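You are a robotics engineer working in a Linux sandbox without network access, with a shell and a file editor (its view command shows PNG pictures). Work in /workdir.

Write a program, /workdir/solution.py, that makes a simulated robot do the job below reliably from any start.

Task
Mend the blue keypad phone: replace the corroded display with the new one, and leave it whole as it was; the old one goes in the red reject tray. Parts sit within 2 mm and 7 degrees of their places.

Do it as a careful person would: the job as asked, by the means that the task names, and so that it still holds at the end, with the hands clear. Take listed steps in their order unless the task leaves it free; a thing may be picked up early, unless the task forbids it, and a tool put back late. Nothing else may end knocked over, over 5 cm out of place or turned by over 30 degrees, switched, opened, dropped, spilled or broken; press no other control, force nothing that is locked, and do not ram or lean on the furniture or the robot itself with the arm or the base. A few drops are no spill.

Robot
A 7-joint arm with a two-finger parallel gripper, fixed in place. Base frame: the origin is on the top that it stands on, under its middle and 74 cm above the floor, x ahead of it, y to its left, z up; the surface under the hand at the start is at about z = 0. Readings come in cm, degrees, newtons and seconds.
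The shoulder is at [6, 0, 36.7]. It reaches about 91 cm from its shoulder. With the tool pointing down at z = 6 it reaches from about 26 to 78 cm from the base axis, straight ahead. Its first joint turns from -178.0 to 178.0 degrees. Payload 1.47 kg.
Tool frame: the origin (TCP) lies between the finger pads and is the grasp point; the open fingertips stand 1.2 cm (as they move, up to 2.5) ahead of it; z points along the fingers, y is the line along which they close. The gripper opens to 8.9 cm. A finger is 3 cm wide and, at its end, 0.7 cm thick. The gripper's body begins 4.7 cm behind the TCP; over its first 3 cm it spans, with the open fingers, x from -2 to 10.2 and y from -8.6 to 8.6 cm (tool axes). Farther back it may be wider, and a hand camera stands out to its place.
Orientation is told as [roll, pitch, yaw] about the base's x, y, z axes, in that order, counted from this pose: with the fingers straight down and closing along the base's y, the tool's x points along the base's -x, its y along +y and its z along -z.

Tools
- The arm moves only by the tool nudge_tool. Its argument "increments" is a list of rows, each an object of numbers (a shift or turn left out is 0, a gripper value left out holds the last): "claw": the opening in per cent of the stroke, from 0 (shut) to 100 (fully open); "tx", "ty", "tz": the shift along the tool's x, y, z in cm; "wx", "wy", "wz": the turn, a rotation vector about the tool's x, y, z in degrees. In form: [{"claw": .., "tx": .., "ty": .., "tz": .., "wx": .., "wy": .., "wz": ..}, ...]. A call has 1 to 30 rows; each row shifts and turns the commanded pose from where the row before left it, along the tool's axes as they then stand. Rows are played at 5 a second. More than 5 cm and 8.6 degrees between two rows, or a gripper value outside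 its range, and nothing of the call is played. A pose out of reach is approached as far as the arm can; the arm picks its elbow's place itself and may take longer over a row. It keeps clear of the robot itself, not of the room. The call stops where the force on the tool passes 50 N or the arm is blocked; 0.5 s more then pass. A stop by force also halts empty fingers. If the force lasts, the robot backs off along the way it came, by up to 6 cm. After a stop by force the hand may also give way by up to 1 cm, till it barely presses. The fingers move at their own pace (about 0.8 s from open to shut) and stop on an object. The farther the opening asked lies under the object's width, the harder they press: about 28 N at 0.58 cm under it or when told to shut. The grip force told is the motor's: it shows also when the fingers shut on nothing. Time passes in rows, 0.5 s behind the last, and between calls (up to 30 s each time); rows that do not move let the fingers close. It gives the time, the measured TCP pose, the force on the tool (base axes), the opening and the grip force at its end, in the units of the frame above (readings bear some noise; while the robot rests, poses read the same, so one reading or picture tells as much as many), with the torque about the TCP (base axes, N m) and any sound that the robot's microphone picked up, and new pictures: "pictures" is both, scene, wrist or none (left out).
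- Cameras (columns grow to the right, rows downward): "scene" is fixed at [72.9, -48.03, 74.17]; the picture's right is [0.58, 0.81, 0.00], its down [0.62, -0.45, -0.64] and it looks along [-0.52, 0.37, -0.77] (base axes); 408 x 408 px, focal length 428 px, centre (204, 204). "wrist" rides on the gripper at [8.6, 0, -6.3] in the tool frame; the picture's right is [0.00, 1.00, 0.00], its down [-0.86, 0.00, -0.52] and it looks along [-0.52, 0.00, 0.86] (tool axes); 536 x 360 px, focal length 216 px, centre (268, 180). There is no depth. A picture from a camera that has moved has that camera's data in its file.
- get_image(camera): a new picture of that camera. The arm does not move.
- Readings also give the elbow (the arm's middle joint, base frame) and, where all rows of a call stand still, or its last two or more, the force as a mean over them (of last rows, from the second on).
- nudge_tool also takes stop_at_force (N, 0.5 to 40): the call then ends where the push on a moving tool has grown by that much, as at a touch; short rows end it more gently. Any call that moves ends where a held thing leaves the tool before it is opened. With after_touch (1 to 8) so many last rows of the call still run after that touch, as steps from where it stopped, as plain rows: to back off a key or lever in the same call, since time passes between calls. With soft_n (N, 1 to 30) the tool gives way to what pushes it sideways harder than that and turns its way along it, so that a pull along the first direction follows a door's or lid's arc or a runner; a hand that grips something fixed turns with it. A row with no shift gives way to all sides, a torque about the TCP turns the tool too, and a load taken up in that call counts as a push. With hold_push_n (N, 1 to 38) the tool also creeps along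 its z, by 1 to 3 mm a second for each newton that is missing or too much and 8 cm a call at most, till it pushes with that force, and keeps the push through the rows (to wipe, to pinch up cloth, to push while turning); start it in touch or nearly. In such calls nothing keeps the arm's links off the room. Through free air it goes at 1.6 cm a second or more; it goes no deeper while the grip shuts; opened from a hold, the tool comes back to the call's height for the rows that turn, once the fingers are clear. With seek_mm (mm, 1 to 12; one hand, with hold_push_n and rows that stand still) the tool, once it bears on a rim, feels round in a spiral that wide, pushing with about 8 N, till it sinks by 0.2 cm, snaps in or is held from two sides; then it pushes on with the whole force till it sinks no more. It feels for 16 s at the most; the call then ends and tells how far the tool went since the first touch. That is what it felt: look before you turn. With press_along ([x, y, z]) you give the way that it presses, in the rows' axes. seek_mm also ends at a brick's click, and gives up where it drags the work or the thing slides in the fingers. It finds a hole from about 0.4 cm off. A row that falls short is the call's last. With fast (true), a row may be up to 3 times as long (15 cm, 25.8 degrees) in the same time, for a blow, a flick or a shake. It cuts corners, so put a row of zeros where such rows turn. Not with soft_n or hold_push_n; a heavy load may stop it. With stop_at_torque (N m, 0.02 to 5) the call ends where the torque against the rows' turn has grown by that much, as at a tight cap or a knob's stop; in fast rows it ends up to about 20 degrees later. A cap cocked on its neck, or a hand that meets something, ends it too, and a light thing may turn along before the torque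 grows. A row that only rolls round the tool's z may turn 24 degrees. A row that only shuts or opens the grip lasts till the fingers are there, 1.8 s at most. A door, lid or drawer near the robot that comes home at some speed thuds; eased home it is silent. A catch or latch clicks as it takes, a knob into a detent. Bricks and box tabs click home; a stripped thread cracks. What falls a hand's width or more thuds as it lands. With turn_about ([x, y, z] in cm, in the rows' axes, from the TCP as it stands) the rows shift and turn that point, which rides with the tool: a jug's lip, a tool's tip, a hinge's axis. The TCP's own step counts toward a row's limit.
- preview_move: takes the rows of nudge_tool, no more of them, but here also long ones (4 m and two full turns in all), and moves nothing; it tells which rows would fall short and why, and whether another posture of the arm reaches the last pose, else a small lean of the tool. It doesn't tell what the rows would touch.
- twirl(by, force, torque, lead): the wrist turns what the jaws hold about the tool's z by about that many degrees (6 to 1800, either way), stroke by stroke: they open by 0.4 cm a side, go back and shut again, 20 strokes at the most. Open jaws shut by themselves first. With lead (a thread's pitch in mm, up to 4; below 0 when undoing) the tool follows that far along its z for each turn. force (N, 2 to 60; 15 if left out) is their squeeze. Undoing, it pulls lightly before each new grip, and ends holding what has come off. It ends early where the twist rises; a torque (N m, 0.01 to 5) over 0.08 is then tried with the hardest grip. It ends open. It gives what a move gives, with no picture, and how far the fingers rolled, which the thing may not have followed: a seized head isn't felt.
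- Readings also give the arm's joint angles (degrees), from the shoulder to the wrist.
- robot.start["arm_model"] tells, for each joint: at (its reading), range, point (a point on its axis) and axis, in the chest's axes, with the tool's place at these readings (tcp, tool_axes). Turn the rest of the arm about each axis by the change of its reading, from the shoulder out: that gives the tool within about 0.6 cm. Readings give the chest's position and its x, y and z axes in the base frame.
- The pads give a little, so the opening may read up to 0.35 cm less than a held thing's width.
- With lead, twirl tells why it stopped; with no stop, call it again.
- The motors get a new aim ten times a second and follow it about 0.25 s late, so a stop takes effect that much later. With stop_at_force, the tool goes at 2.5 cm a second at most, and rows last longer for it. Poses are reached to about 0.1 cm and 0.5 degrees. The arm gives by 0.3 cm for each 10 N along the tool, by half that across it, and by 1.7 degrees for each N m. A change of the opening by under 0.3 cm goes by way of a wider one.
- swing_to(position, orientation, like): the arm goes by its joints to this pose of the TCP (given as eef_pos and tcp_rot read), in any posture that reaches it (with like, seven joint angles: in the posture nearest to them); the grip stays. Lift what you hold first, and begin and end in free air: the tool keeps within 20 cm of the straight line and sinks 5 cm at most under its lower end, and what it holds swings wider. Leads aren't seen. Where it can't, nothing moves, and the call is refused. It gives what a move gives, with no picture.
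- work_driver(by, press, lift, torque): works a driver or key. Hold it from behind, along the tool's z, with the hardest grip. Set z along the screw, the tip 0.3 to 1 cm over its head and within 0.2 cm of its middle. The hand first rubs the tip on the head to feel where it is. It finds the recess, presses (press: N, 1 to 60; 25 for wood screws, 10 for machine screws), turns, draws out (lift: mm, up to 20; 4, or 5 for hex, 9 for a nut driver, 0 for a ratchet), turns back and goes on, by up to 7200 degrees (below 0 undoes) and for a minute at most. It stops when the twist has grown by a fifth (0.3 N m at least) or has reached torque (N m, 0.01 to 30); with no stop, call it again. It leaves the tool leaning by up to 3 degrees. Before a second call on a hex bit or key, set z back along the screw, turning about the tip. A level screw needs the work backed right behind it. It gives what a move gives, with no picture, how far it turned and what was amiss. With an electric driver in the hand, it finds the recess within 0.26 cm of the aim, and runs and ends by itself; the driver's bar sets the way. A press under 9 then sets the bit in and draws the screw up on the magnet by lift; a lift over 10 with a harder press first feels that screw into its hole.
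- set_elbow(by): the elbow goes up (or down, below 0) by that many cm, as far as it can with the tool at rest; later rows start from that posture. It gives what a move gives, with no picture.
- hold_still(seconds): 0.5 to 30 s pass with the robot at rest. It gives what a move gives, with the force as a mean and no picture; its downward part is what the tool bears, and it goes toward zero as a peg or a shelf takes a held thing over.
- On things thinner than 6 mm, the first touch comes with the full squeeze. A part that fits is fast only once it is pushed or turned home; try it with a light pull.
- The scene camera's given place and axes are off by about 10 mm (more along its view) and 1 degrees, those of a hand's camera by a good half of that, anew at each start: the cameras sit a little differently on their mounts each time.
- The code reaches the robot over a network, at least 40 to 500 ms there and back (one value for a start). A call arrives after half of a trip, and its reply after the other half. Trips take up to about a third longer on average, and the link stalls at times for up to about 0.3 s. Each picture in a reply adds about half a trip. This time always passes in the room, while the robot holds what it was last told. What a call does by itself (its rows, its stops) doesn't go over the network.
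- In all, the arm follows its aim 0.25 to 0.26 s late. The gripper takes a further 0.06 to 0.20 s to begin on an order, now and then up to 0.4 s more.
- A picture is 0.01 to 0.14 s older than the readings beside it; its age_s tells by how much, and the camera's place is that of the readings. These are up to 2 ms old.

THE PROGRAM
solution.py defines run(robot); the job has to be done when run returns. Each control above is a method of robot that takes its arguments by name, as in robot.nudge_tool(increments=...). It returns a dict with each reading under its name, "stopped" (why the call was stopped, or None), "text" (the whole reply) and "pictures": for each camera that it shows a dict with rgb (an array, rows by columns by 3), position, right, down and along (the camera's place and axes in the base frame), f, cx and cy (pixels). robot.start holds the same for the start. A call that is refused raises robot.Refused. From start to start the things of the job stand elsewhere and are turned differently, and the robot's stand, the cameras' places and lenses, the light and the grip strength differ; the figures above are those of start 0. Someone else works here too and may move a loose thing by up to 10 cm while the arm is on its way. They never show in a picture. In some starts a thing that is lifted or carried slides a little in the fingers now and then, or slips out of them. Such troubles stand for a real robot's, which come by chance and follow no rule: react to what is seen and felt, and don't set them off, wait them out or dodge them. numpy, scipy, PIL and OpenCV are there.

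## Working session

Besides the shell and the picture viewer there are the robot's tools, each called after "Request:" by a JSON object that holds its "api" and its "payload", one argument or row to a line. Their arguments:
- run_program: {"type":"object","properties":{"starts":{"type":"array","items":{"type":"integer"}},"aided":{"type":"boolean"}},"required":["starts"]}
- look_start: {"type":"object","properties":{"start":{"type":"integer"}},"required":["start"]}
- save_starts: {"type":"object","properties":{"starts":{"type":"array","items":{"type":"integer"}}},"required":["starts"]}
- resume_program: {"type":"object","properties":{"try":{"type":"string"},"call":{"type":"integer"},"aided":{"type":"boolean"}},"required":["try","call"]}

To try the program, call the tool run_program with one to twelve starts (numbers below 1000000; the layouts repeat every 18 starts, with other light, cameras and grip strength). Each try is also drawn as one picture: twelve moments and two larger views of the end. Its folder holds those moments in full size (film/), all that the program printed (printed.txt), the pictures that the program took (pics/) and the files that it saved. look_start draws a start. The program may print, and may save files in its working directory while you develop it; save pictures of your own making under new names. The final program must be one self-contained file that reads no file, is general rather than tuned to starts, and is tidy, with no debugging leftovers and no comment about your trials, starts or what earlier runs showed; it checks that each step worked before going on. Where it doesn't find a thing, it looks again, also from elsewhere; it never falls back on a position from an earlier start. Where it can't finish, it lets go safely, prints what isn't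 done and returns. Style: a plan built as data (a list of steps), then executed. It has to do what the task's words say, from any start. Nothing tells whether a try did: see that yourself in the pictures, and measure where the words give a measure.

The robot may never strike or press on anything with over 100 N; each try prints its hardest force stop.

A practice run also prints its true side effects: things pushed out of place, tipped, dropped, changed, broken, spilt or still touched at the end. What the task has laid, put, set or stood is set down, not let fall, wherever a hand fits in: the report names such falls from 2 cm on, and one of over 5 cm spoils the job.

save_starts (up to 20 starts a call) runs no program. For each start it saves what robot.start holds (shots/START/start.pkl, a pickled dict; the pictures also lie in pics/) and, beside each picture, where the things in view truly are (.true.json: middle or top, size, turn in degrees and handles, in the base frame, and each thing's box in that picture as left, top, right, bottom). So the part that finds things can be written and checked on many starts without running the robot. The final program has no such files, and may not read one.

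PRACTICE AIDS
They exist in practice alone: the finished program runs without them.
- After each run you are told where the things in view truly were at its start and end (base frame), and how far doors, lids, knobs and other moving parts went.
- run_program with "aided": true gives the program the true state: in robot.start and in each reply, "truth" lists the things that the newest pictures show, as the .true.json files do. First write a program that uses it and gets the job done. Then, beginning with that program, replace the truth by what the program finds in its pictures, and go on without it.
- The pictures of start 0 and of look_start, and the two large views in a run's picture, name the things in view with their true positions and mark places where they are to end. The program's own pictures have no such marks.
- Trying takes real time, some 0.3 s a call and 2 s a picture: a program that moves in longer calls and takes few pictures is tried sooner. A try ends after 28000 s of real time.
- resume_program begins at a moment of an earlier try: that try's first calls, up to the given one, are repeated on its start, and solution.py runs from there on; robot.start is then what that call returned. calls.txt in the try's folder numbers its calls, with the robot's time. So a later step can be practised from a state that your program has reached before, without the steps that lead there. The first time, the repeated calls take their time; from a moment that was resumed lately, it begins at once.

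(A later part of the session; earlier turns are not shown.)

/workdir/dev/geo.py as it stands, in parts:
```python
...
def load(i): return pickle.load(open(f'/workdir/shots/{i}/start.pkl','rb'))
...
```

```bash
cd /workdir; cat src/p2.py; cat src/p3.py; cat dev/vt.py
```

```text
# ---------------------------------------------------------------- seeing

# Ranges of log(red / green), log(blue / green) and log brightness, counted from the table top's,
# then the width of the fade beyond them and the weight of that colour as evidence.
PALETTE = {
    "table": ((-0.03, 0.05), (-0.07, 0.04), (-0.9, 0.3), 0.04, 1.0),
    "paper": ((-0.09, 0.0), (0.06, 0.19), (-0.45, 0.7), 0.04, 1.0),
    "light": ((-0.1, 0.0), (0.06, 0.22), (-0.8, 0.7), 0.06, 1.0),
    "grey": ((-0.12, -0.03), (0.12, 0.26), (-0.95, 0.1), 0.06, 1.0),
    "dark": ((-0.18, 0.0), (0.12, 0.4), (-3.0, -0.85), 0.1, 1.0),
    "blue": ((-0.6, -0.26), (0.45, 0.9), (-1.7, 0.1), 0.12, 1.5),
    "purple": ((0.03, 0.5), (0.3, 1.0), (-1.7, 0.1), 0.1, 2.0),
    "red": ((0.4, 1.5), (-0.15, 0.25), (-1.9, 0.1), 0.15, 1.5),
    "pink": ((0.12, 0.4), (0.1, 0.3), (-0.6, 0.5), 0.06, 2.0),
    "amber": ((0.1, 0.26), (-1.5, -0.45), (-1.4, 0.1), 0.1, 2.0),
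    "orange": ((0.27, 0.6), (-1.4, -0.15), (-1.2, 0.3), 0.1, 3.0),
    "rust": ((0.14, 0.4), (-0.35, -0.05), (-1.5, -0.4), 0.06, 1.0),
    "verdigris": ((-0.55, -0.18), (-0.08, 0.16), (-1.4, -0.1), 0.06, 1.0),
}
TABLE_TONE = np.array([0.08, -0.2, 5.15])
FAINT_EDGE = 0.035


def tones(rgb):
    logs = np.log(rgb + 8.0)
    return np.dstack([logs[..., 0] - logs[..., 1], logs[..., 2] - logs[..., 1], logs.mean(axis=2)])


def sample(image, pixels, method=cv2.INTER_LINEAR):
    """Values of an image at a 2-D array of pixel places; zero outside it."""
    return cv2.remap(image, (pixels - 0.5).astype(np.float32), None, method)


class Camera:
    """What has been learnt about a camera: the error of its given pose and the table's tone in it."""

    def __init__(self):
        self.error = np.eye(4)
        self.table = TABLE_TONE.copy()


class View:
    """One picture, with the maps that poses are judged by."""

    def __init__(self, picture, camera):
        self.camera = camera
        self.given = np.eye(4)
        self.given[:3, :3] = Rotation.from_matrix(
            np.array([picture[axis] for axis in ("right", "down", "along")]).T).as_matrix()
        self.given[:3, 3] = picture["position"]
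        self.focal, self.centre = picture["f"], np.array([picture["cx"], picture["cy"]])
        self.rgb = cv2.GaussianBlur(np.asarray(picture["rgb"], np.float32), (0, 0), 0.6)
        self.tones = tones(self.rgb)
        self.open = np.ones(self.rgb.shape[:2], np.float32)
        self.maps = {}

    @property
    def frame(self):
        return self.given @ self.camera.error

    def project(self, points, frame=np.eye(4), eye=None):
        seen = place(inverse(self.frame if eye is None else eye) @ frame, points)
        return np.where(seen[..., 2:] > 0.5,
                        self.centre + self.focal * seen[..., :2] / np.maximum(seen[..., 2:], 0.5), -99.0)

    def lift(self, pixels, height):
        """Points at the given heights that show at these pixels; nan where there are none."""
        rays = np.c_[(pixels - self.centre) / self.focal, np.ones(len(pixels))] @ self.frame[:3, :3].T
        reach = (height - self.frame[2, 3]) / np.where(rays[:, 2] < -0.05, rays[:, 2], np.nan)
        return self.frame[:3, 3] + rays * reach[:, None]

    def hide(self, corners, margin):
        """Leave out the part of the picture that a convex body covers."""
        seen = place(inverse(self.frame), corners)
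        pixels = self.centre + self.focal * seen[:, :2] / np.maximum(seen[:, 2:], 0.5)
        hull = cv2.convexHull(np.round(pixels).astype(np.int32))
        cv2.fillConvexPoly(self.open, hull, 0)
        cv2.polylines(self.open, [hull], True, 0, 2 * margin + 1)

    def shows(self, pixels):
        return sample(self.open, pixels[None])[0] > 0.99

    def reference(self):
        """Tone of the table top in this picture, whose exposure may differ from the last one's."""
        if "reference" not in self.maps:
            alike = np.abs(self.tones[..., :2] - self.camera.table[:2]).max(axis=2) < 0.04
            level = np.percentile(self.tones[alike, 2], 65) if alike.mean() > 0.03 else self.camera.table[2]
            self.maps["reference"] = np.r_[self.camera.table[:2], level].astype(np.float32)
        return self.maps["reference"]

    def share(self, colour):
        """From 0 to 1, how well each pixel matches a colour."""
        if colour == "stained":
            stains = np.maximum(self.share("rust"), self.share("verdigris"))
            return cv2.dilate(cv2.blur(stains, (2, 2)), np.ones((7, 7)))
        *ranges, fade, _ = PALETTE[colour]
        low, high = np.array(ranges, np.float32).T + self.reference()
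        beyond = np.maximum(low - self.tones, self.tones - high) * np.float32([1, 1, 0.3])
        return np.clip(1 - beyond.max(axis=2) / fade, 0, 1)

    def evidence(self, colour, blur):
        """From -1 to 1, how much each pixel speaks for a colour; 0 where the hand is in the way."""
        if (colour, blur) not in self.maps:
            self.maps[colour, blur] = cv2.GaussianBlur((2 * self.share(colour) - 1) * self.open, (0, 0), blur)
        return self.maps[colour, blur]

    def contrast(self, blur):
        """Products of the picture's gradients (xx, xy, yy), which give the contrast across any line."""
        if blur not in self.maps:
            smooth = cv2.GaussianBlur(self.rgb, (0, 0), blur) * (1 + blur) / np.exp(self.reference()[2]) / 2
            down, right = np.gradient(smooth, axis=(0, 1))
            products = np.dstack([(a * b).mean(axis=2) for a, b in ((right, right), (right, down), (down, down))])
            self.maps[blur] = np.where(self.open[..., None] > 0, products,
                                       np.float32([1, 0, 1]) * FAINT_EDGE ** 2).astype(np.float32)
        return self.maps[blur]


def visible_edges(shape, frame, view):
    """Indices of the edge points that a view shows, with their pixels and the edges' normals there."""
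    pixels = view.project(shape.edges, frame)
    run = view.project(shape.edges + 0.05 * shape.along, frame) - pixels
    normals = run[:, ::-1] * [1, -1] / np.maximum(np.linalg.norm(run, axis=1, keepdims=True), 1e-9)
    other_end = view.project(shape.edges + shape.wall[:, None] * shape.frame[:3, 2], frame)
    wall_pixels = np.abs(((other_end - pixels) * normals).sum(axis=1))
    facing = ((place(inverse(frame), view.frame[None, :3, 3]) - shape.edges) * shape.outward).sum(axis=1) > 0
    seen = np.where(shape.wall > 0, facing, (shape.wall == 0) | ~facing | (wall_pixels > 3.5))
    index = np.flatnonzero(seen & view.shows(pixels + 3 * normals) & view.shows(pixels - 3 * normals))
    return index, pixels[index], normals[index]


def colour_score(shape, frames, view, blur):
    pixels = view.project(shape.spots, frames)
    total, weights = 0.0, 0.0
    for colour in np.unique(shape.colours):
        chosen = shape.colours == colour
        weight = PALETTE[colour][-1] if colour in PALETTE else 1.0
        total = total + weight * sample(view.evidence(colour, blur), pixels[:, chosen]).sum(axis=1)
        weights += weight * chosen.sum()
    return total / weights


def edge_score(shape, frames, view, blur):
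    """Mean contrast, from 0 to 1, across the edges; the first frame decides which of them show."""
    index, _, normals = visible_edges(shape, frames[0], view)
    if len(index) < 8:
        return np.zeros(len(frames))
    products = sample(view.contrast(blur), view.project(shape.edges[index], frames))
    mix = np.c_[normals[:, 0] ** 2, 2 * normals[:, 0] * normals[:, 1], normals[:, 1] ** 2]
    strength = np.sqrt(np.maximum((products * mix).sum(axis=2), 0))
    return (strength / (strength + FAINT_EDGE)).mean(axis=1)


def match(shape, frames, views, blur):
    """How well a shape in each of these poses explains the views: about 1 if it is there, 0 if not."""
    return np.mean([0.5 * colour_score(shape, frames, view, blur) + edge_score(shape, frames, view, blur)
                    for view in views], axis=0)


def climb(shape, start, views, spread, rounds=8, count=250):
    """Random search around a pose, narrowing round by round."""
    best, cover = np.zeros(6), np.diag(np.square(spread))
    for blur in np.geomspace(3.0, 0.8, 3).repeat(rounds // 3 + 1)[-rounds:]:
        trials = RANDOM.multivariate_normal(best, cover, count)
        trials[0] = best
        scores = match(shape, start @ twist(trials), views, blur) - 0.002 * np.square(trials / spread).sum(axis=1)
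        elite = trials[np.argsort(-scores)[:count // 12]]
        best = elite[:count // 25].mean(axis=0)
        cover = 0.8 * (elite - best).T @ (elite - best) / len(elite) + 0.15 * cover
    return start @ twist(best)


def measure_edges(shape, frame, view, reach):
    """Edge points of the shape, with the places and normals of the picture's edges next to them."""
    index, pixels, normals = visible_edges(shape, frame, view)
    keep = shape.sharp[index]
    index, pixels, normals = index[keep], pixels[keep], normals[keep]
    if not len(index):
        return index, pixels, normals
    steps = np.arange(-reach - 1, reach + 1.01, 0.25)
    lines = pixels[:, None] + steps[:, None] * normals[:, None]
    sideways = (normals[:, ::-1] * [1, -1])[:, None]
    profile = np.mean([sample(view.rgb, lines + s * sideways, cv2.INTER_CUBIC) for s in (-1.5, 0, 1.5)], axis=0)
    slope = np.linalg.norm(profile[:, 4:] - profile[:, :-4], axis=2) / np.exp(view.reference()[2])
    before, middle, after, steps = slope[:, :-2], slope[:, 1:-1], slope[:, 2:], steps[3:-3]
    merit = np.where((middle >= before) & (middle > after), middle * np.exp(-np.square(steps / reach)), 0)
    row, peak = np.arange(len(index)), merit.argmax(axis=1)
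    bend = np.minimum((before - 2 * middle + after)[row, peak], -1e-9)
    shift = steps[peak] + 0.125 * np.clip((before - after)[row, peak] / bend, -1, 1)
    keep = merit[row, peak] > FAINT_EDGE
    return index[keep], (pixels + shift[:, None] * normals)[keep], normals[keep]


def edge_errors(shape, frame, view, measured, eye=None):
    index, pixels, normals = measured
    return ((view.project(shape.edges[index], frame, eye) - pixels) * normals).sum(axis=1)


def polish(shape, frame, views, prior, spread):
    """Least-squares fit of the edges, held to a prior pose as firmly as its spread says."""
    for reach in (2.5, 2.0, 1.5):
        measured = [measure_edges(shape, frame, view, reach) for view in views]

        def errors(step):
            trial = frame @ twist(step)
            misses = np.concatenate([edge_errors(shape, trial, *pair) for pair in zip(views, measured)])
            return np.r_[misses / np.sqrt(np.hypot(misses, 0.5) / 0.5), offset(prior, trial) / spread]

        frame = frame @ twist(least_squares(errors, np.zeros(6), x_scale=[1, 1, 1, 10, 10, 10], max_nfev=8).x)
    return frame


def quality(shape, frame, views):
    return match(shape, frame[None], views, 0.8)[0]


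def track(shape, start, views, spread):
    """Pose of a shape that should be near the given one, and how well it matches there."""
    frame = polish(shape, climb(shape, start, views, np.array(spread)), views, start, np.array(spread))
    return frame, quality(shape, frame, views)


def search(shape, views, heights, spread, allowed=None, count=4):
    """Likely poses of a shape wherever its telling colour shows, best first, with their quality."""
    clues, trials = shape.spots[shape.colours == shape.clue], []
    for view in views:
        rows, columns = np.nonzero(view.evidence(shape.clue, 0.8) > 0.2)
        if len(rows):
            chosen = RANDOM.integers(len(rows), size=3000)
            frames = twist(np.outer(RANDOM.uniform(-180, 180, len(chosen)), [0, 0, 0, 0, 0, 1]))
            arms = np.einsum("kij,kj->ki", frames[:, :3, :3], RANDOM.choice(clues, len(chosen)))
            levels = RANDOM.choice(heights, len(chosen)) + arms[:, 2]
            frames[:, :3, 3] = view.lift(np.c_[columns[chosen], rows[chosen]] + 0.5, levels) - arms
            frames = frames[np.hypot(frames[:, 0, 3], frames[:, 1, 3]) < 100]
            trials.extend(frames if allowed is None else frames[allowed(frames[:, :3, 3])])
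    if not trials:
        return []
    trials, found = np.array(trials), []
    trials = trials[np.argsort(-np.mean([colour_score(shape, trials, view, 1.5) for view in views], axis=0))]
    size = np.ptp(shape.spots[:, 1])
    while len(trials) and len(found) < count:
        first = trials[0]
        found.append(track(shape, first, views, spread))
        alike = (np.linalg.norm(trials[:, :2, 3] - first[:2, 3], axis=1) < size) & (trials[:, :3, 0] @ first[:3, 0] > 0.7)
        trials = trials[~alike]
    return sorted(found, key=lambda result: -result[1])


# ---------------------------------------------------------------- the hand

STROKE = 8.9


def fingertip(width):
    """How far the fingertips stand ahead of the TCP at this opening."""
    return np.interp(width, [0, 2.67, 4.01, 4.87, 5.81, 7.1, STROKE], [2.43, 2.5, 2.42, 2.33, 2.15, 1.85, 1.22])


def finger_boxes(width):
    tip, gap = fingertip(width), width / 2
    return [((-1.5, 1.5), span(side * (gap + inner), side * (gap + outer)), (tip - back, tip - front))
            for side in (-1, 1)
            for inner, outer, front, back in ((0, 0.7, 0, 1.2), (0, 1.3, 1.2, 4.0), (0, 4.0, 4.0, 9.0))]


def corners(box):
    return np.array(list(itertools.product(*box)), float)
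import sys,glob,pickle,time; sys.path.insert(0,'/workdir/dev')
for f in ('p1','p2','p3'): exec(open(f'/workdir/src/{f}.py').read())
np.set_printoptions(precision=2,suppress=True,linewidth=200)
def toolpose(l):
    T=np.eye(4); T[:3,:3]=Rotation.from_euler('xyz',l['tcp_rot'],degrees=True).as_matrix()@np.diag([-1.,1,-1]); T[:3,3]=l['eef_pos']; return T
def mkview(d,cam):
    v=View(d['pic'],cam); v.tool=toolpose(d['last']); v.truth={t['name']:t for t in d.get('truth') or []}
    for b in finger_boxes(d['last']['width']): v.hide(place(v.tool,corners(b)),2)
    return v
def lv(f,cam):
    v=mkview(pickle.load(open(f,'rb')),cam); v.name=f; return v
def draw(v,items,k=3,crop=None,mask=True):
    im=cv2.resize(np.clip(v.rgb,0,255).astype(np.uint8)[...,::-1],None,fx=k,fy=k,interpolation=cv2.INTER_CUBIC)
    if mask:
        c,_=cv2.findContours(cv2.resize((v.open==0).astype(np.uint8),None,fx=k,fy=k),cv2.RETR_LIST,cv2.CHAIN_APPROX_SIMPLE); cv2.drawContours(im,c,-1,(255,0,255),1)
    for sh,T in items:
        i,px,n=visible_edges(sh,T,v)
        for p,nn in zip(px,n):
            t=nn[::-1]*[1,-1]*1.2
            cv2.line(im,tuple(np.round(((p-t)*k-.5)*16).astype(int)),tuple(np.round(((p+t)*k-.5)*16).astype(int)),(0,255,0),1,cv2.LINE_AA,4)
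    if crop: im=im[crop[1]*k:crop[3]*k,crop[0]*k:crop[2]*k]
    return np.ascontiguousarray(im)
def grid(ims,cols,out='/workdir/a.png'):
    h=max(i.shape[0] for i in ims);w=max(i.shape[1] for i in ims)
    M=np.zeros((h*((len(ims)+cols-1)//cols),w*cols,3),np.uint8)
    for k,i in enumerate(ims): M[h*(k//cols):h*(k//cols)+i.shape[0],w*(k%cols):w*(k%cols)+i.shape[1]]=i
    cv2.imwrite(out,M)
def calibrate(views,T,cam,free_phone=True):
    for v in views: v.own=track(FIXTURE,T,[v],(.6,.6,.5,1,1,2))[0]
    M=[measure_edges(FIXTURE,v.own,v,1.5) for v in views]
    for it in range(3):
        def err(x):
            E=cam.error@twist(x[:6]); P=T@pose(x[6],x[7],yaw=x[8]) if free_phone else T
            return np.concatenate([edge_errors(FIXTURE,P,v,m,v.given@E) for v,m in zip(views,M)])
        r=least_squares(err,np.zeros(9),loss='soft_l1',f_scale=.4); x=r.x
        cam.error=cam.error@twist(x[:6]); T=T@pose(x[6],x[7],yaw=x[8]) if free_phone else T
        M=[measure_edges(FIXTURE,T,v,1.5) for v in views]
    return T,np.median(np.abs(r.fun))
```

```bash
cd /workdir; cat dev/lib2.py; cat dev/lay.py; cat dev/kin.py; cat dev/mont.py
```

```text
import numpy as np, cv2, pickle, json
from scipy.spatial.transform import Rotation as Rot
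np.set_printoptions(precision=2,suppress=True,linewidth=200)
R0=np.diag([-1.,1,-1])
def rmat(rpy): return Rot.from_euler('xyz',rpy,degrees=True).as_matrix()@R0
def rpy(R): return Rot.from_matrix(R@R0).as_euler('xyz',degrees=True)
def Rz(a): return Rot.from_euler('z',a,degrees=True).as_matrix()
def Ry(a): return Rot.from_euler('y',a,degrees=True).as_matrix()
def Rx(a): return Rot.from_euler('x',a,degrees=True).as_matrix()
def tip(w): return float(np.interp(w,[0,2.67,4.01,4.87,5.81,7.1,8.87],[2.43,2.5,2.42,2.33,2.15,1.85,1.22]))
def pct(w): return float(max(0,min(100,w/8.9*100)))
LOG=open('log.txt','w')
def log(*a): print(*a,file=LOG,flush=True)
class Arm:
    def __init__(s,robot):
        s.r=robot; s.W={}; s.take(robot.start); s.n=0
    def take(s,o):
        s.last=o; s.p=np.array(o['eef_pos'],float); s.R=rmat(o['tcp_rot'])
        for t in o.get('truth') or []: s.W[t['name']]=t
        s.heard=[x for x in o['text'].split('\n') if not x.startswith(('joints allow','stopped in','mean force')) and x.split(':')[0] not in ('t','eef_pos','tcp_rot','contact_force','wrist_torque','width','finger_force','joint angles','elbow','chest position','chest axes')]
        return o
    def rows(s,p,R,step=4.0,astep=8.0):
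        p=np.array(p,float)
        rv=Rot.from_matrix(s.R.T@R).as_rotvec(degrees=True)
        n=int(max(1,np.ceil(np.linalg.norm(p-s.p)/step),np.ceil(np.linalg.norm(rv)/astep)))
        out=[];Rc=s.R.copy();d=(p-s.p)/n;dR=Rot.from_rotvec(rv/n,degrees=True).as_matrix()
        for i in range(n):
            t=Rc.T@d
            out.append(dict(tx=t[0],ty=t[1],tz=t[2],wx=rv[0]/n,wy=rv[1]/n,wz=rv[2]/n)); Rc=Rc@dR
        return [{k:float(v) for k,v in r.items()} for r in out]
    def go(s,p,R=None,step=4.0,astep=8.0,claw=None,**kw):
        R=s.R if R is None else R
        rows=s.rows(p,R,step,astep)
        if claw is not None: rows[0]['claw']=pct(claw)
        while rows:
            s.take(s.r.nudge_tool(increments=rows[:30],**kw)); rows=rows[30:]
            if s.last['stopped'] and 'changed by' not in s.last['stopped']: log('   STOP',s.last['stopped'][:90])
            if s.heard: log('   EV',s.heard)
            if s.last['stopped']: break
        return s.last
    def fine(s,p,R,n=5,tol=0.025):
        for i in range(n):
            s.go(p,R)
            if np.abs(p-s.p)[:2].max()<tol and Rot.from_matrix(s.R.T@R).magnitude()<0.004: break
        return i
    def claw(s,w,n=3): return s.take(s.r.nudge_tool(increments=[{'claw':pct(w)}]*n))
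    def swing(s,p,R,**k): return s.take(s.r.swing_to(position=[float(x) for x in p],orientation=[float(x) for x in rpy(R)],**k))
    def pic(s,name,cam='wrist'):
        o=s.r.get_image(camera=cam); s.n+=1
        pickle.dump(dict(pic=o['pictures'][cam],truth=o.get('truth'),last={k:v for k,v in s.last.items() if k!='pictures'}),open('%02d_%s.pkl'%(s.n,name),'wb'))
        for t in o.get('truth') or []: s.W[t['name']]=t
        return o
    def T(s,n):
        t=s.W[n]; return f"{n[:9]} {t.get('centre')} yaw {t['yaw']} tilt {t.get('tilt')} z {t.get('foot_top_z')}"
N0=np.diag([1.,-1,-1])
def polar(p,R):
    b=np.degrees(np.arctan2(p[1],p[0]-6)); return np.r_[b,np.hypot(p[0]-6,p[1]),p[2],Rot.from_matrix(Rz(-b)@R@N0).as_rotvec(degrees=True)]
def unpolar(u):
    return np.array([6,0,0])+Rz(u[0])@[u[1],0,u[2]],Rz(u[0])@Rot.from_rotvec(u[3:],degrees=True).as_matrix()@N0
def prows(poses,step=4.,astep=7.5):
    out=[]
    for (p0,R0_),(p1,R1) in zip(poses,poses[1:]):
        u0,u1=polar(p0,R0_),polar(p1,R1); d=u1-u0
        n=int(np.ceil(max(1e-6,np.linalg.norm([np.radians(d[0])*max(u0[1],u1[1]),d[1],d[2]])/step,(np.linalg.norm(d[3:]+[0,0,d[0]]))/astep)))
        pa,Ra=p0,R0_
        for i in range(1,n+1):
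            pb,Rb=unpolar(u0+d*i/n); t=Ra.T@(pb-pa); w=Rot.from_matrix(Ra.T@Rb).as_rotvec(degrees=True)
            out.append(dict(zip(('tx','ty','tz','wx','wy','wz'),map(float,np.r_[t,w])))); pa,Ra=pb,Rb
    return out
def travel(a,*poses,**k):
    rows=prows([(a.p,a.R)]+list(poses),**k)
    while rows:
        a.take(a.r.nudge_tool(increments=rows[:30])); rows=rows[30:]
        if a.last['stopped'] or a.heard: log('   STOP',a.last['stopped'],a.heard)
    log('at',a.p,'err',a.p-poses[-1][0],a.last['joint angles'],a.last['elbow'])
import json,numpy as np,glob
def lay(i):
    W={}
    for c in('wrist','scene'):
        for t in json.load(open(f'/workdir/shots/{i}/pics/000_{c}.true.json'))['things']: W[t['name']]=t
    return W
if __name__=='__main__':
  for i in range(18):
    W=lay(i); t=W.get('blue battery cover'); o=np.array(t['centre'][:2]); a=np.radians(t['yaw']); R=np.array([[np.cos(a),np.sin(a)],[-np.sin(a),np.cos(a)]])
    s=f"{i:2d} phone {o} yaw {t['yaw']:6.1f} J1 {np.round(R@([6,0]-o),0)} |"
    for n in('new display','red reject tray'):
        if n in W:
            u=W[n]; s+=f" {n[:3]} base {u['centre'][:2]} r={np.hypot(u['centre'][0]-6,u['centre'][1]):.1f} rel {np.round(R@(u['centre'][:2]-o),1)} {(u['yaw']-t['yaw']+180)%360-180:.0f} |"
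    print(s)
import numpy as np
from scipy.spatial.transform import Rotation as Rot
class Kin:
    def __init__(s,start):
        m=start['arm_model']; s.at=np.array(m['at']); s.lim=np.array(m['range'])
        s.pt=np.array(m['point'])+[0,0,36.7]; s.ax=np.array(m['axis']); s.ax/=np.linalg.norm(s.ax,axis=1)[:,None]
        s.tcp=np.array(m['tcp'])+[0,0,36.7]; s.Rt=np.array(m['tool_axes']).T
    def fk(s,q):
        R=np.eye(3);t=np.zeros(3);P=[];A=[]
        for i in range(7):
            P.append(R@s.pt[i]+t);A.append(R@s.ax[i])
            r=Rot.from_rotvec(s.ax[i]*np.radians(q[i]-s.at[i])).as_matrix()
            t=t+R@(s.pt[i]-r@s.pt[i]);R=R@r
        return R@s.tcp+t,R@s.Rt,np.array(P),np.array(A)
import sys,pickle,numpy as np,cv2
# usage: mont.py out cols scale crop(x0,y0,x1,y1|-) files...
out,cols,sc,crop=sys.argv[1],int(sys.argv[2]),float(sys.argv[3]),sys.argv[4]
ims=[]
for f in sys.argv[5:]:
    im=pickle.load(open(f,'rb'))['pic']['rgb'][...,::-1] if f.endswith('pkl') else cv2.imread(f)
    if crop!='-':
        x0,y0,x1,y1=map(int,crop.split(','));im=im[y0:y1,x0:x1]
    im=cv2.resize(np.ascontiguousarray(im),None,fx=sc,fy=sc,interpolation=cv2.INTER_CUBIC)
    cv2.putText(im,'/'.join(f.split('/')[-1:]),(3,14),0,0.5,(0,255,0),1);ims.append(im)
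h=max(i.shape[0] for i in ims);w=max(i.shape[1] for i in ims)
M=np.zeros((h*((len(ims)+cols-1)//cols),w*cols,3),np.uint8)
for k,i in enumerate(ims): M[h*(k//cols):h*(k//cols)+i.shape[0],w*(k%cols):w*(k%cols)+i.shape[1]]=i
cv2.imwrite(out,M)
```

View /workdir/start0/pics/000_scene.png

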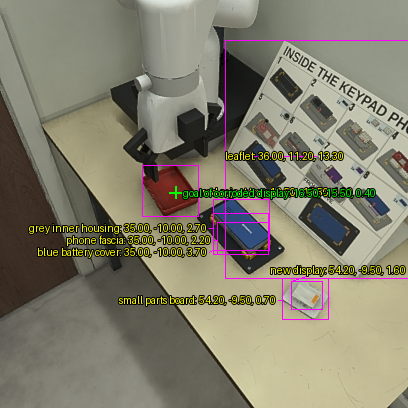

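```bash
cd /workdir; python dev/lay.py; ls runs/022_start16 runs/022_start16/pics | head -150; cat dev/e16.py; python - <<'E'
import json
print(json.dumps(json.load(open('/workdir/shots/0/pics/000_scene.true.json')),indent=0)[:5000].replace('\n',' '))
E
```

```text
 0 phone [ 35. -10.] yaw    0.0 J1 [-29.  10.] | new base [54.2, -9.5] r=49.1 rel [19.2  0.5] 17 | red base [16.5, -15.5] r=18.7 rel [-18.5  -5.5] -7 |
 1 phone [ 17.7 -24.7] yaw  135.0 J1 [26. -9.] | new base [6.0, -16.9] r=16.9 rel [13.8  2.8] 28 |
 2 phone [ 10.6 -24.7] yaw  135.0 J1 [ 21. -14.] | new base [-7.5, -15.8] r=20.8 rel [19.1  6.5] 11 | red base [23.9, -41.2] r=44.9 rel [-21.1   2.3] 32 |
 3 phone [ 10.6 -24.7] yaw  135.0 J1 [ 21. -14.] | new base [-4.5, -16.7] r=19.7 rel [16.3  5. ] -15 | red base [25.2, -35.2] r=40.1 rel [-17.7  -2.9] -29 |
 4 phone [ 25. -10.] yaw  180.0 J1 [ 19. -10.] | new base [7.0, -16.1] r=16.1 rel [18.   6.1] -2 |
 5 phone [ 10.6 -24.7] yaw  135.0 J1 [ 21. -14.] | new base [-5.2, -16.7] r=20.1 rel [16.8  5.5] -27 | red base [26.2, -40.6] r=45.3 rel [-22.3   0.2] 38 |
 6 phone [24.7 10.6] yaw -135.0 J1 [21. -6.] | new base [20.7, -2.5] r=14.9 rel [12.1  6.4] 12 | red base [37.9, 19.9] r=37.6 rel [-15.9   2.8] -8 |
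 7 phone [ 10.6 -24.7] yaw  135.0 J1 [ 21. -14.] | new base [-2.7, -19.6] r=21.4 rel [13.   5.8] 28 | red base [27.5, -44.9] r=49.8 rel [-26.2   2.3] -12 |
 8 phone [ 17.7 -24.7] yaw  135.0 J1 [26. -9.] | new base [6.2, -16.9] r=16.9 rel [13.6  2.6] -36 | red base [28.2, -39.6] r=45.4 rel [-18.    3.1] -15 |
 9 phone [24.7 17.7] yaw -135.0 J1 [26. -1.] | new base [24.3, -4.7] r=18.9 rel [16.1 15.6] 10 | red base [34.0, 34.5] r=44.4 rel [-18.5  -5.3] 0 |
10 phone [24.7 17.7] yaw -135.0 J1 [26. -1.] | new base [18.1, 2.0] r=12.3 rel [15.8  6.4] 31 | red base [37.7, 37.7] r=49.3 rel [-23.3  -4.9] 23 |
11 phone [ 10. -35.] yaw  -90.0 J1 [-35.  -4.] | new base [12.7, -55.8] r=56.2 rel [20.8  2.7] 36 | red base [12.3, -18.6] r=19.6 rel [-16.4   2.3] -25 |
12 phone [ 17.7 -24.7] yaw  135.0 J1 [26. -9.] | new base [1.6, -18.1] r=18.6 rel [16.1  6.7] -24 | red base [34.8, -41.6] r=50.6 rel [-24.   -0.1] -36 |
13 phone [ 17.7 -24.7] yaw  135.0 J1 [26. -9.] | new base [4.8, -19.1] r=19.1 rel [13.1  5.2] -13 |
14 phone [ 14.1 -28.3] yaw  135.0 J1 [ 26. -14.] | new base [3.0, -18.1] r=18.3 rel [15.1  0.6] -31 | red base [35.2, -40.3] r=49.8 rel [-23.4  -6.4] 9 |
15 phone [ 17.7 -24.7] yaw  135.0 J1 [26. -9.] | new base [1.2, -18.1] r=18.7 rel [16.3  7. ] -3 | red base [36.6, -41.1] r=51.2 rel [-25.   -1.8] 16 |
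16 phone [35. 10.] yaw    0.0 J1 [-29. -10.] | new base [56.5, 7.8] r=51.1 rel [21.5 -2.2] -32 | red base [16.5, 14.2] r=17.7 rel [-18.5   4.2] 15 |
17 phone [30. -5.] yaw  180.0 J1 [24. -5.] | new base [16.7, -5.6] r=12.1 rel [13.3  0.6] 39 |
runs/022_start16:
01_s0.pkl
02_A.pkl
03_A.pkl
04_A.pkl
05_A.pkl
06_A.pkl
07_A.pkl
08_A.pkl
09_held.pkl
10_up.pkl
11_over.pkl
12_left.pkl
13_B.pkl
14_B.pkl
15_B.pkl
16_B.pkl
17_B.pkl
18_B.pkl
19_B.pkl
20_held.pkl
21_up.pkl
22_over.pkl
23_left.pkl
24_C.pkl
25_C.pkl
26_C.pkl
27_C.pkl
28_C.pkl
29_C.pkl
30_C.pkl
31_held.pkl
32_up.pkl
33_over.pkl
34_left.pkl
35_D.pkl
36_D.pkl
37_D.pkl
38_D.pkl
39_D.pkl
40_D.pkl
41_D.pkl
42_held.pkl
43_up.pkl
44_over.pkl
45_left.pkl
46_E.pkl
47_E.pkl
48_E.pkl
49_N.pkl
50_N.pkl
51_N.pkl
52_N.pkl
53_N.pkl
calls.txt
film
film.png
log.txt
pics
printed.txt
solution.py

runs/022_start16/pics:
000_scene.json
000_scene.png
000_wrist.json
000_wrist.png
003_wrist.json
003_wrist.png
005_wrist.json
005_wrist.png
008_wrist.json
008_wrist.png
010_wrist.json
010_wrist.png
012_wrist.json
012_wrist.png
015_wrist.json
015_wrist.png
017_wrist.json
017_wrist.png
019_wrist.json
019_wrist.png
028_wrist.json
028_wrist.png
030_wrist.json
030_wrist.png
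035_wrist.json
035_wrist.png
041_wrist.json
041_wrist.png
044_wrist.json
044_wrist.png
046_wrist.json
046_wrist.png
048_wrist.json
048_wrist.png
051_wrist.json
051_wrist.png
053_wrist.json
053_wrist.png
055_wrist.json
055_wrist.png
058_wrist.json
058_wrist.png
066_wrist.json
066_wrist.png
069_wrist.json
069_wrist.png
073_wrist.json
073_wrist.png
079_wrist.json
079_wrist.png
082_wrist.json
082_wrist.png
084_wrist.json
084_wrist.png
086_wrist.json
086_wrist.png
089_wrist.json
089_wrist.png
091_wrist.json
091_wrist.png
093_wrist.json
093_wrist.png
096_wrist.json
096_wrist.png
104_wrist.json
104_wrist.png
107_wrist.json
107_wrist.png
111_wrist.json
111_wrist.png
117_wrist.json
117_wrist.png
120_wrist.json
120_wrist.png
122_wrist.json
122_wrist.png
124_wrist.json
124_wrist.png
126_wrist.json
126_wrist.png
129_wrist.json
129_wrist.png
131_wrist.json
131_wrist.png
133_wrist.json
133_wrist.png
141_wrist.json
def run(robot):
    a=Arm(robot)
    t=a.W['blue battery cover']; o=np.array(t['centre'][:2]+[0.]); Rp=Rz(t['yaw']); R=Rp@Rz(180)@R0
    def P(x,y,z): return o+Rp@[x,y,z]
    u=polar(a.p,a.R); u[2]=max(u[2],32); v=polar(o,R); v[1]=max(v[1],31); v[2]=u[2]; w=v.copy(); w[2]=20
    travel(a,unpolar(u),unpolar(v),unpolar(w)); a.pic('s0')
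    def views(tag,c=None,yaws=(-130,-90,-45,0,45,90,130)):
        c=o if c is None else c
        for k,y in enumerate(yaws):
            Rr=Rz(y)@R; z=(8.5,11,9.5)[k%3]
            travel(a,(c+[0,0,z]-Rr[:,0]*(0,2,1)[k%3],Rr)); a.pic(tag)
        travel(a,(c+[0,0,10],R))
    def grab(src,w):
        a.go(src+[0,0,4+tip(w)],R,claw=w+1); a.fine(src+[0,0,tip(w)+.5],R,n=1); a.fine(src+[0,0,tip(w)],R,n=2); a.claw(w-0.6); a.pic('held')
        a.go(a.p+[0,0,1.2],R,step=0.1); a.pic('up')
    def park(dst,w,zc):
        a.go([a.p[0],a.p[1],zc+tip(w)],R); a.go([dst[0],dst[1],zc+tip(w)],R,step=2); a.go(dst+[0,0,tip(w)+.6],R); a.pic('over')
        a.go(a.p-[0,0,1.5],step=0.1,stop_at_force=3); a.claw(w+1,2); a.go([dst[0],dst[1],10],R); a.claw(8.9); a.pic('left')
    views('A'); grab(P(0,0,3.4),5.6); park(P(16,-14,.1),5.6,4.6)
    views('B'); grab(P(0,0,2.3),5.4); park(P(0,-12,.4),5.4,4.2)
    views('C'); grab(P(0,0,2.15),4.5); park(P(2,-12,1.7),4.5,3.4)
    views('D'); grab(P(-3,0,2.15),3.8); park(P(25,-7,.15),3.8,3.4)
    views('E',yaws=(-60,0,60))
    t=a.W['new display']; views('N',np.array(t['centre'][:2]+[0.]),(-90,-45,0,45,90))
{ "time_s": 0.0, "things": [ { "name": "new display", "centre": [ 54.2, -9.5, 1.6 ], "size": [ 4.4, 3.8, 0.5 ], "yaw": 17.0, "tilt": 0, "foot_top_z": [ 1.3, 1.8 ], "box": [ 291, 281, 322, 309 ] }, { "name": "phone fascia", "centre": [ 35.0, -10.0, 2.2 ], "size": [ 12.2, 5.4, 1.2 ], "yaw": 0.0, "tilt": 0, "foot_top_z": [ 1.6, 2.8 ], "box": [ 217, 222, 268, 254 ] }, { "name": "grey inner housing", "centre": [ 35.0, -10.0, 2.7 ], "size": [ 12.2, 5.4, 1.7 ], "yaw": 0.0, "tilt": 0, "foot_top_z": [ 1.9, 3.6 ], "box": [ 213, 213, 268, 254 ] }, { "name": "blue battery cover", "centre": [ 35.0, -10.0, 3.7 ], "size": [ 12.2, 5.6, 0.8 ], "yaw": 0.0, "tilt": 0,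 "foot_top_z": [ 3.3, 4.1 ], "box": [ 213, 199, 269, 250 ] }, { "name": "tray", "top": [ 16.5, -15.5, 0.4 ], "size": [ 11.4, 8.4 ], "yaw": -7.0 }, { "name": "red reject tray", "centre": [ 16.5, -15.5, 1.0 ], "size": [ 12.0, 9.0, 2.0 ], "yaw": -7.0, "tilt": 0, "foot_top_z": [ 0.0, 2.0 ], "box": [ 142, 165, 198, 216 ] }, { "name": "small parts board", "centre": [ 54.2, -9.5, 0.7 ], "size": [ 7.0, 6.0, 1.3 ], "yaw": 17.0, "tilt": 0, "foot_top_z": [ 0.0, 1.3 ], "box": [ 282, 278, 328, 319 ] }, { "name": "leaflet", "centre": [ 36.0, 11.2, 13.3 ], "size": [ 42.0, 19.3, 26.5 ], "yaw": 0.0, "tilt": 0, "foot_top_z": [ 0.0, 26.5 ], "box": [ 225, 40, 408, 278 ] } ] }
```

```bash
cd /workdir; R=runs/022_start16; python dev/mont.py a.png 3 1.2 - $R/01_s0.pkl $R/05_A.pkl $R/16_B.pkl $R/27_C.pkl $R/38_D.pkl $R/47_E.pkl $R/51_N.pkl $R/32_up.pkl $R/43_up.pkl; cat dev/geofit.py | head -60
```

```text
exec(open('/workdir/dev/vt.py').read())
from scipy.sparse import lil_matrix
RUNS=[('022_start16',pose(35,10),pose(56.6,7.8,1.3,yaw=-32)),('022_start29',pose(10,-35,yaw=-90),pose(12.7,-55.8,1.3,yaw=-54))]
ST={'A':[('cover',COVER,pose(z=3.3))],'B':[('hous',HOUSING,pose(z=1.9))],'C':[('board',BOARD,pose(z=2.5))],'D':[('disp',OLD_DISPLAY,pose(-3,0,2))],'E':[]}
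keys={}
def K(k): return keys.setdefault(k,len(keys))
def design(name,sh):
    out=[]
    for P,o,w,b in zip(sh.edges,sh.outward,sh.wall,sh.block):
        b=int(b); lvl='bot' if w>0 else 'top'; row=[]
        if name=='fix':
            g='plate' if b==0 else 'screw' if b<6 else 'gend' if b<10 else 'gside'; sg=np.sign(P[:2])
            if g=='screw': row=[(K('screw r'),o),(K('screw x'),[sg[0],0,0]),(K('screw y'),[0,sg[1],0])]
            else: row=[(K(f'{g} {np.round(o[:2]*sg).astype(int)}'),o)]
            if not(g=='plate' and lvl=='bot'): row.append((K(f'{g} z'),[0,0,1]))
        else:
            row=[(K(f'{name} b{b} {np.round(o[:2]).astype(int)}'),o),(K(f'{name} b{b} z {lvl}'),[0,0,1])]
        out.append(row)
    return out
SH={'fix':FIXTURE,**{n:s for v in ST.values() for n,s,_ in v}}
DS={n:design(n,s) for n,s in SH.items()}; NK=len(keys)
B={}
for n,d in DS.items():
    B[n]=np.zeros((len(d),3,NK))
    for i,row in enumerate(d):
        for k,v in row: B[n][i,:,k]+=v
E0={n:s.edges.copy() for n,s in SH.items()}
data=[]
for run,T,_ in RUNS:
    cam=Camera(); V=[lv(f,cam) for f in sorted(glob.glob(f'/workdir/runs/{run}/*_[ABCDE].pkl'))]
    T2,r=calibrate(V[1::4],T,cam); data.append([cam,V,T2,T])
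g=np.zeros(NK)
for it in range(4):
    obs=[]
    for j,(cam,V,T,_) in enumerate(data):
        for v in V:
            st=v.name[-5]
            for n,s,H in [('fix',FIXTURE,np.eye(4))]+ST[st]:
                m=measure_edges(s,T@H,v,2.0 if it<2 else 1.5)
                if n=='fix' and st in 'ABC': k=(s.block[m[0]]<6); m=tuple(a[k] for a in m)
                obs.append((j,v,n,s,H,m))
    def err(x,split=False):
        for n,s in SH.items(): s.edges=E0[n]+B[n]@x[18:]
        e=[edge_errors(s,data[j][2]@pose(x[9*j+6],x[9*j+7],yaw=x[9*j+8])@H,v,m,v.frame@twist(x[9*j:9*j+6])) for j,v,n,s,H,m in obs]
        return e if split else np.r_[np.concatenate(e),x[18:]/.3]
    r=least_squares(err,np.r_[np.zeros(18),g],loss='soft_l1',f_scale=.25,max_nfev=8); x=r.x; g=x[18:]; es=err(x,True)
    for j,d in enumerate(data): d[0].error=d[0].error@twist(x[9*j:9*j+6]); d[2]=d[2]@pose(x[9*j+6],x[9*j+7],yaw=x[9*j+8])
    print(it,np.median(np.abs(r.fun)),[(offset(np.eye(4),d[0].error),offset(d[3],d[2])[[0,1,5]]) for d in data])
print('; '.join(f'{k} {g[i]:+.2f}' for k,i in keys.items() if abs(g[i])>1e-4))
for n in SH: print(n,np.median(np.abs(np.concatenate([e for e,o in zip(es,obs) if o[2]==n]))))
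for cam,V,T,_ in data:
    print(np.array([offset(T,polish(FIXTURE,T,[v],T,np.array([1,1,1,.05,.05,3])))[[0,1,2,5]] for v in V if v.name[-5] in 'CD']).T)
```

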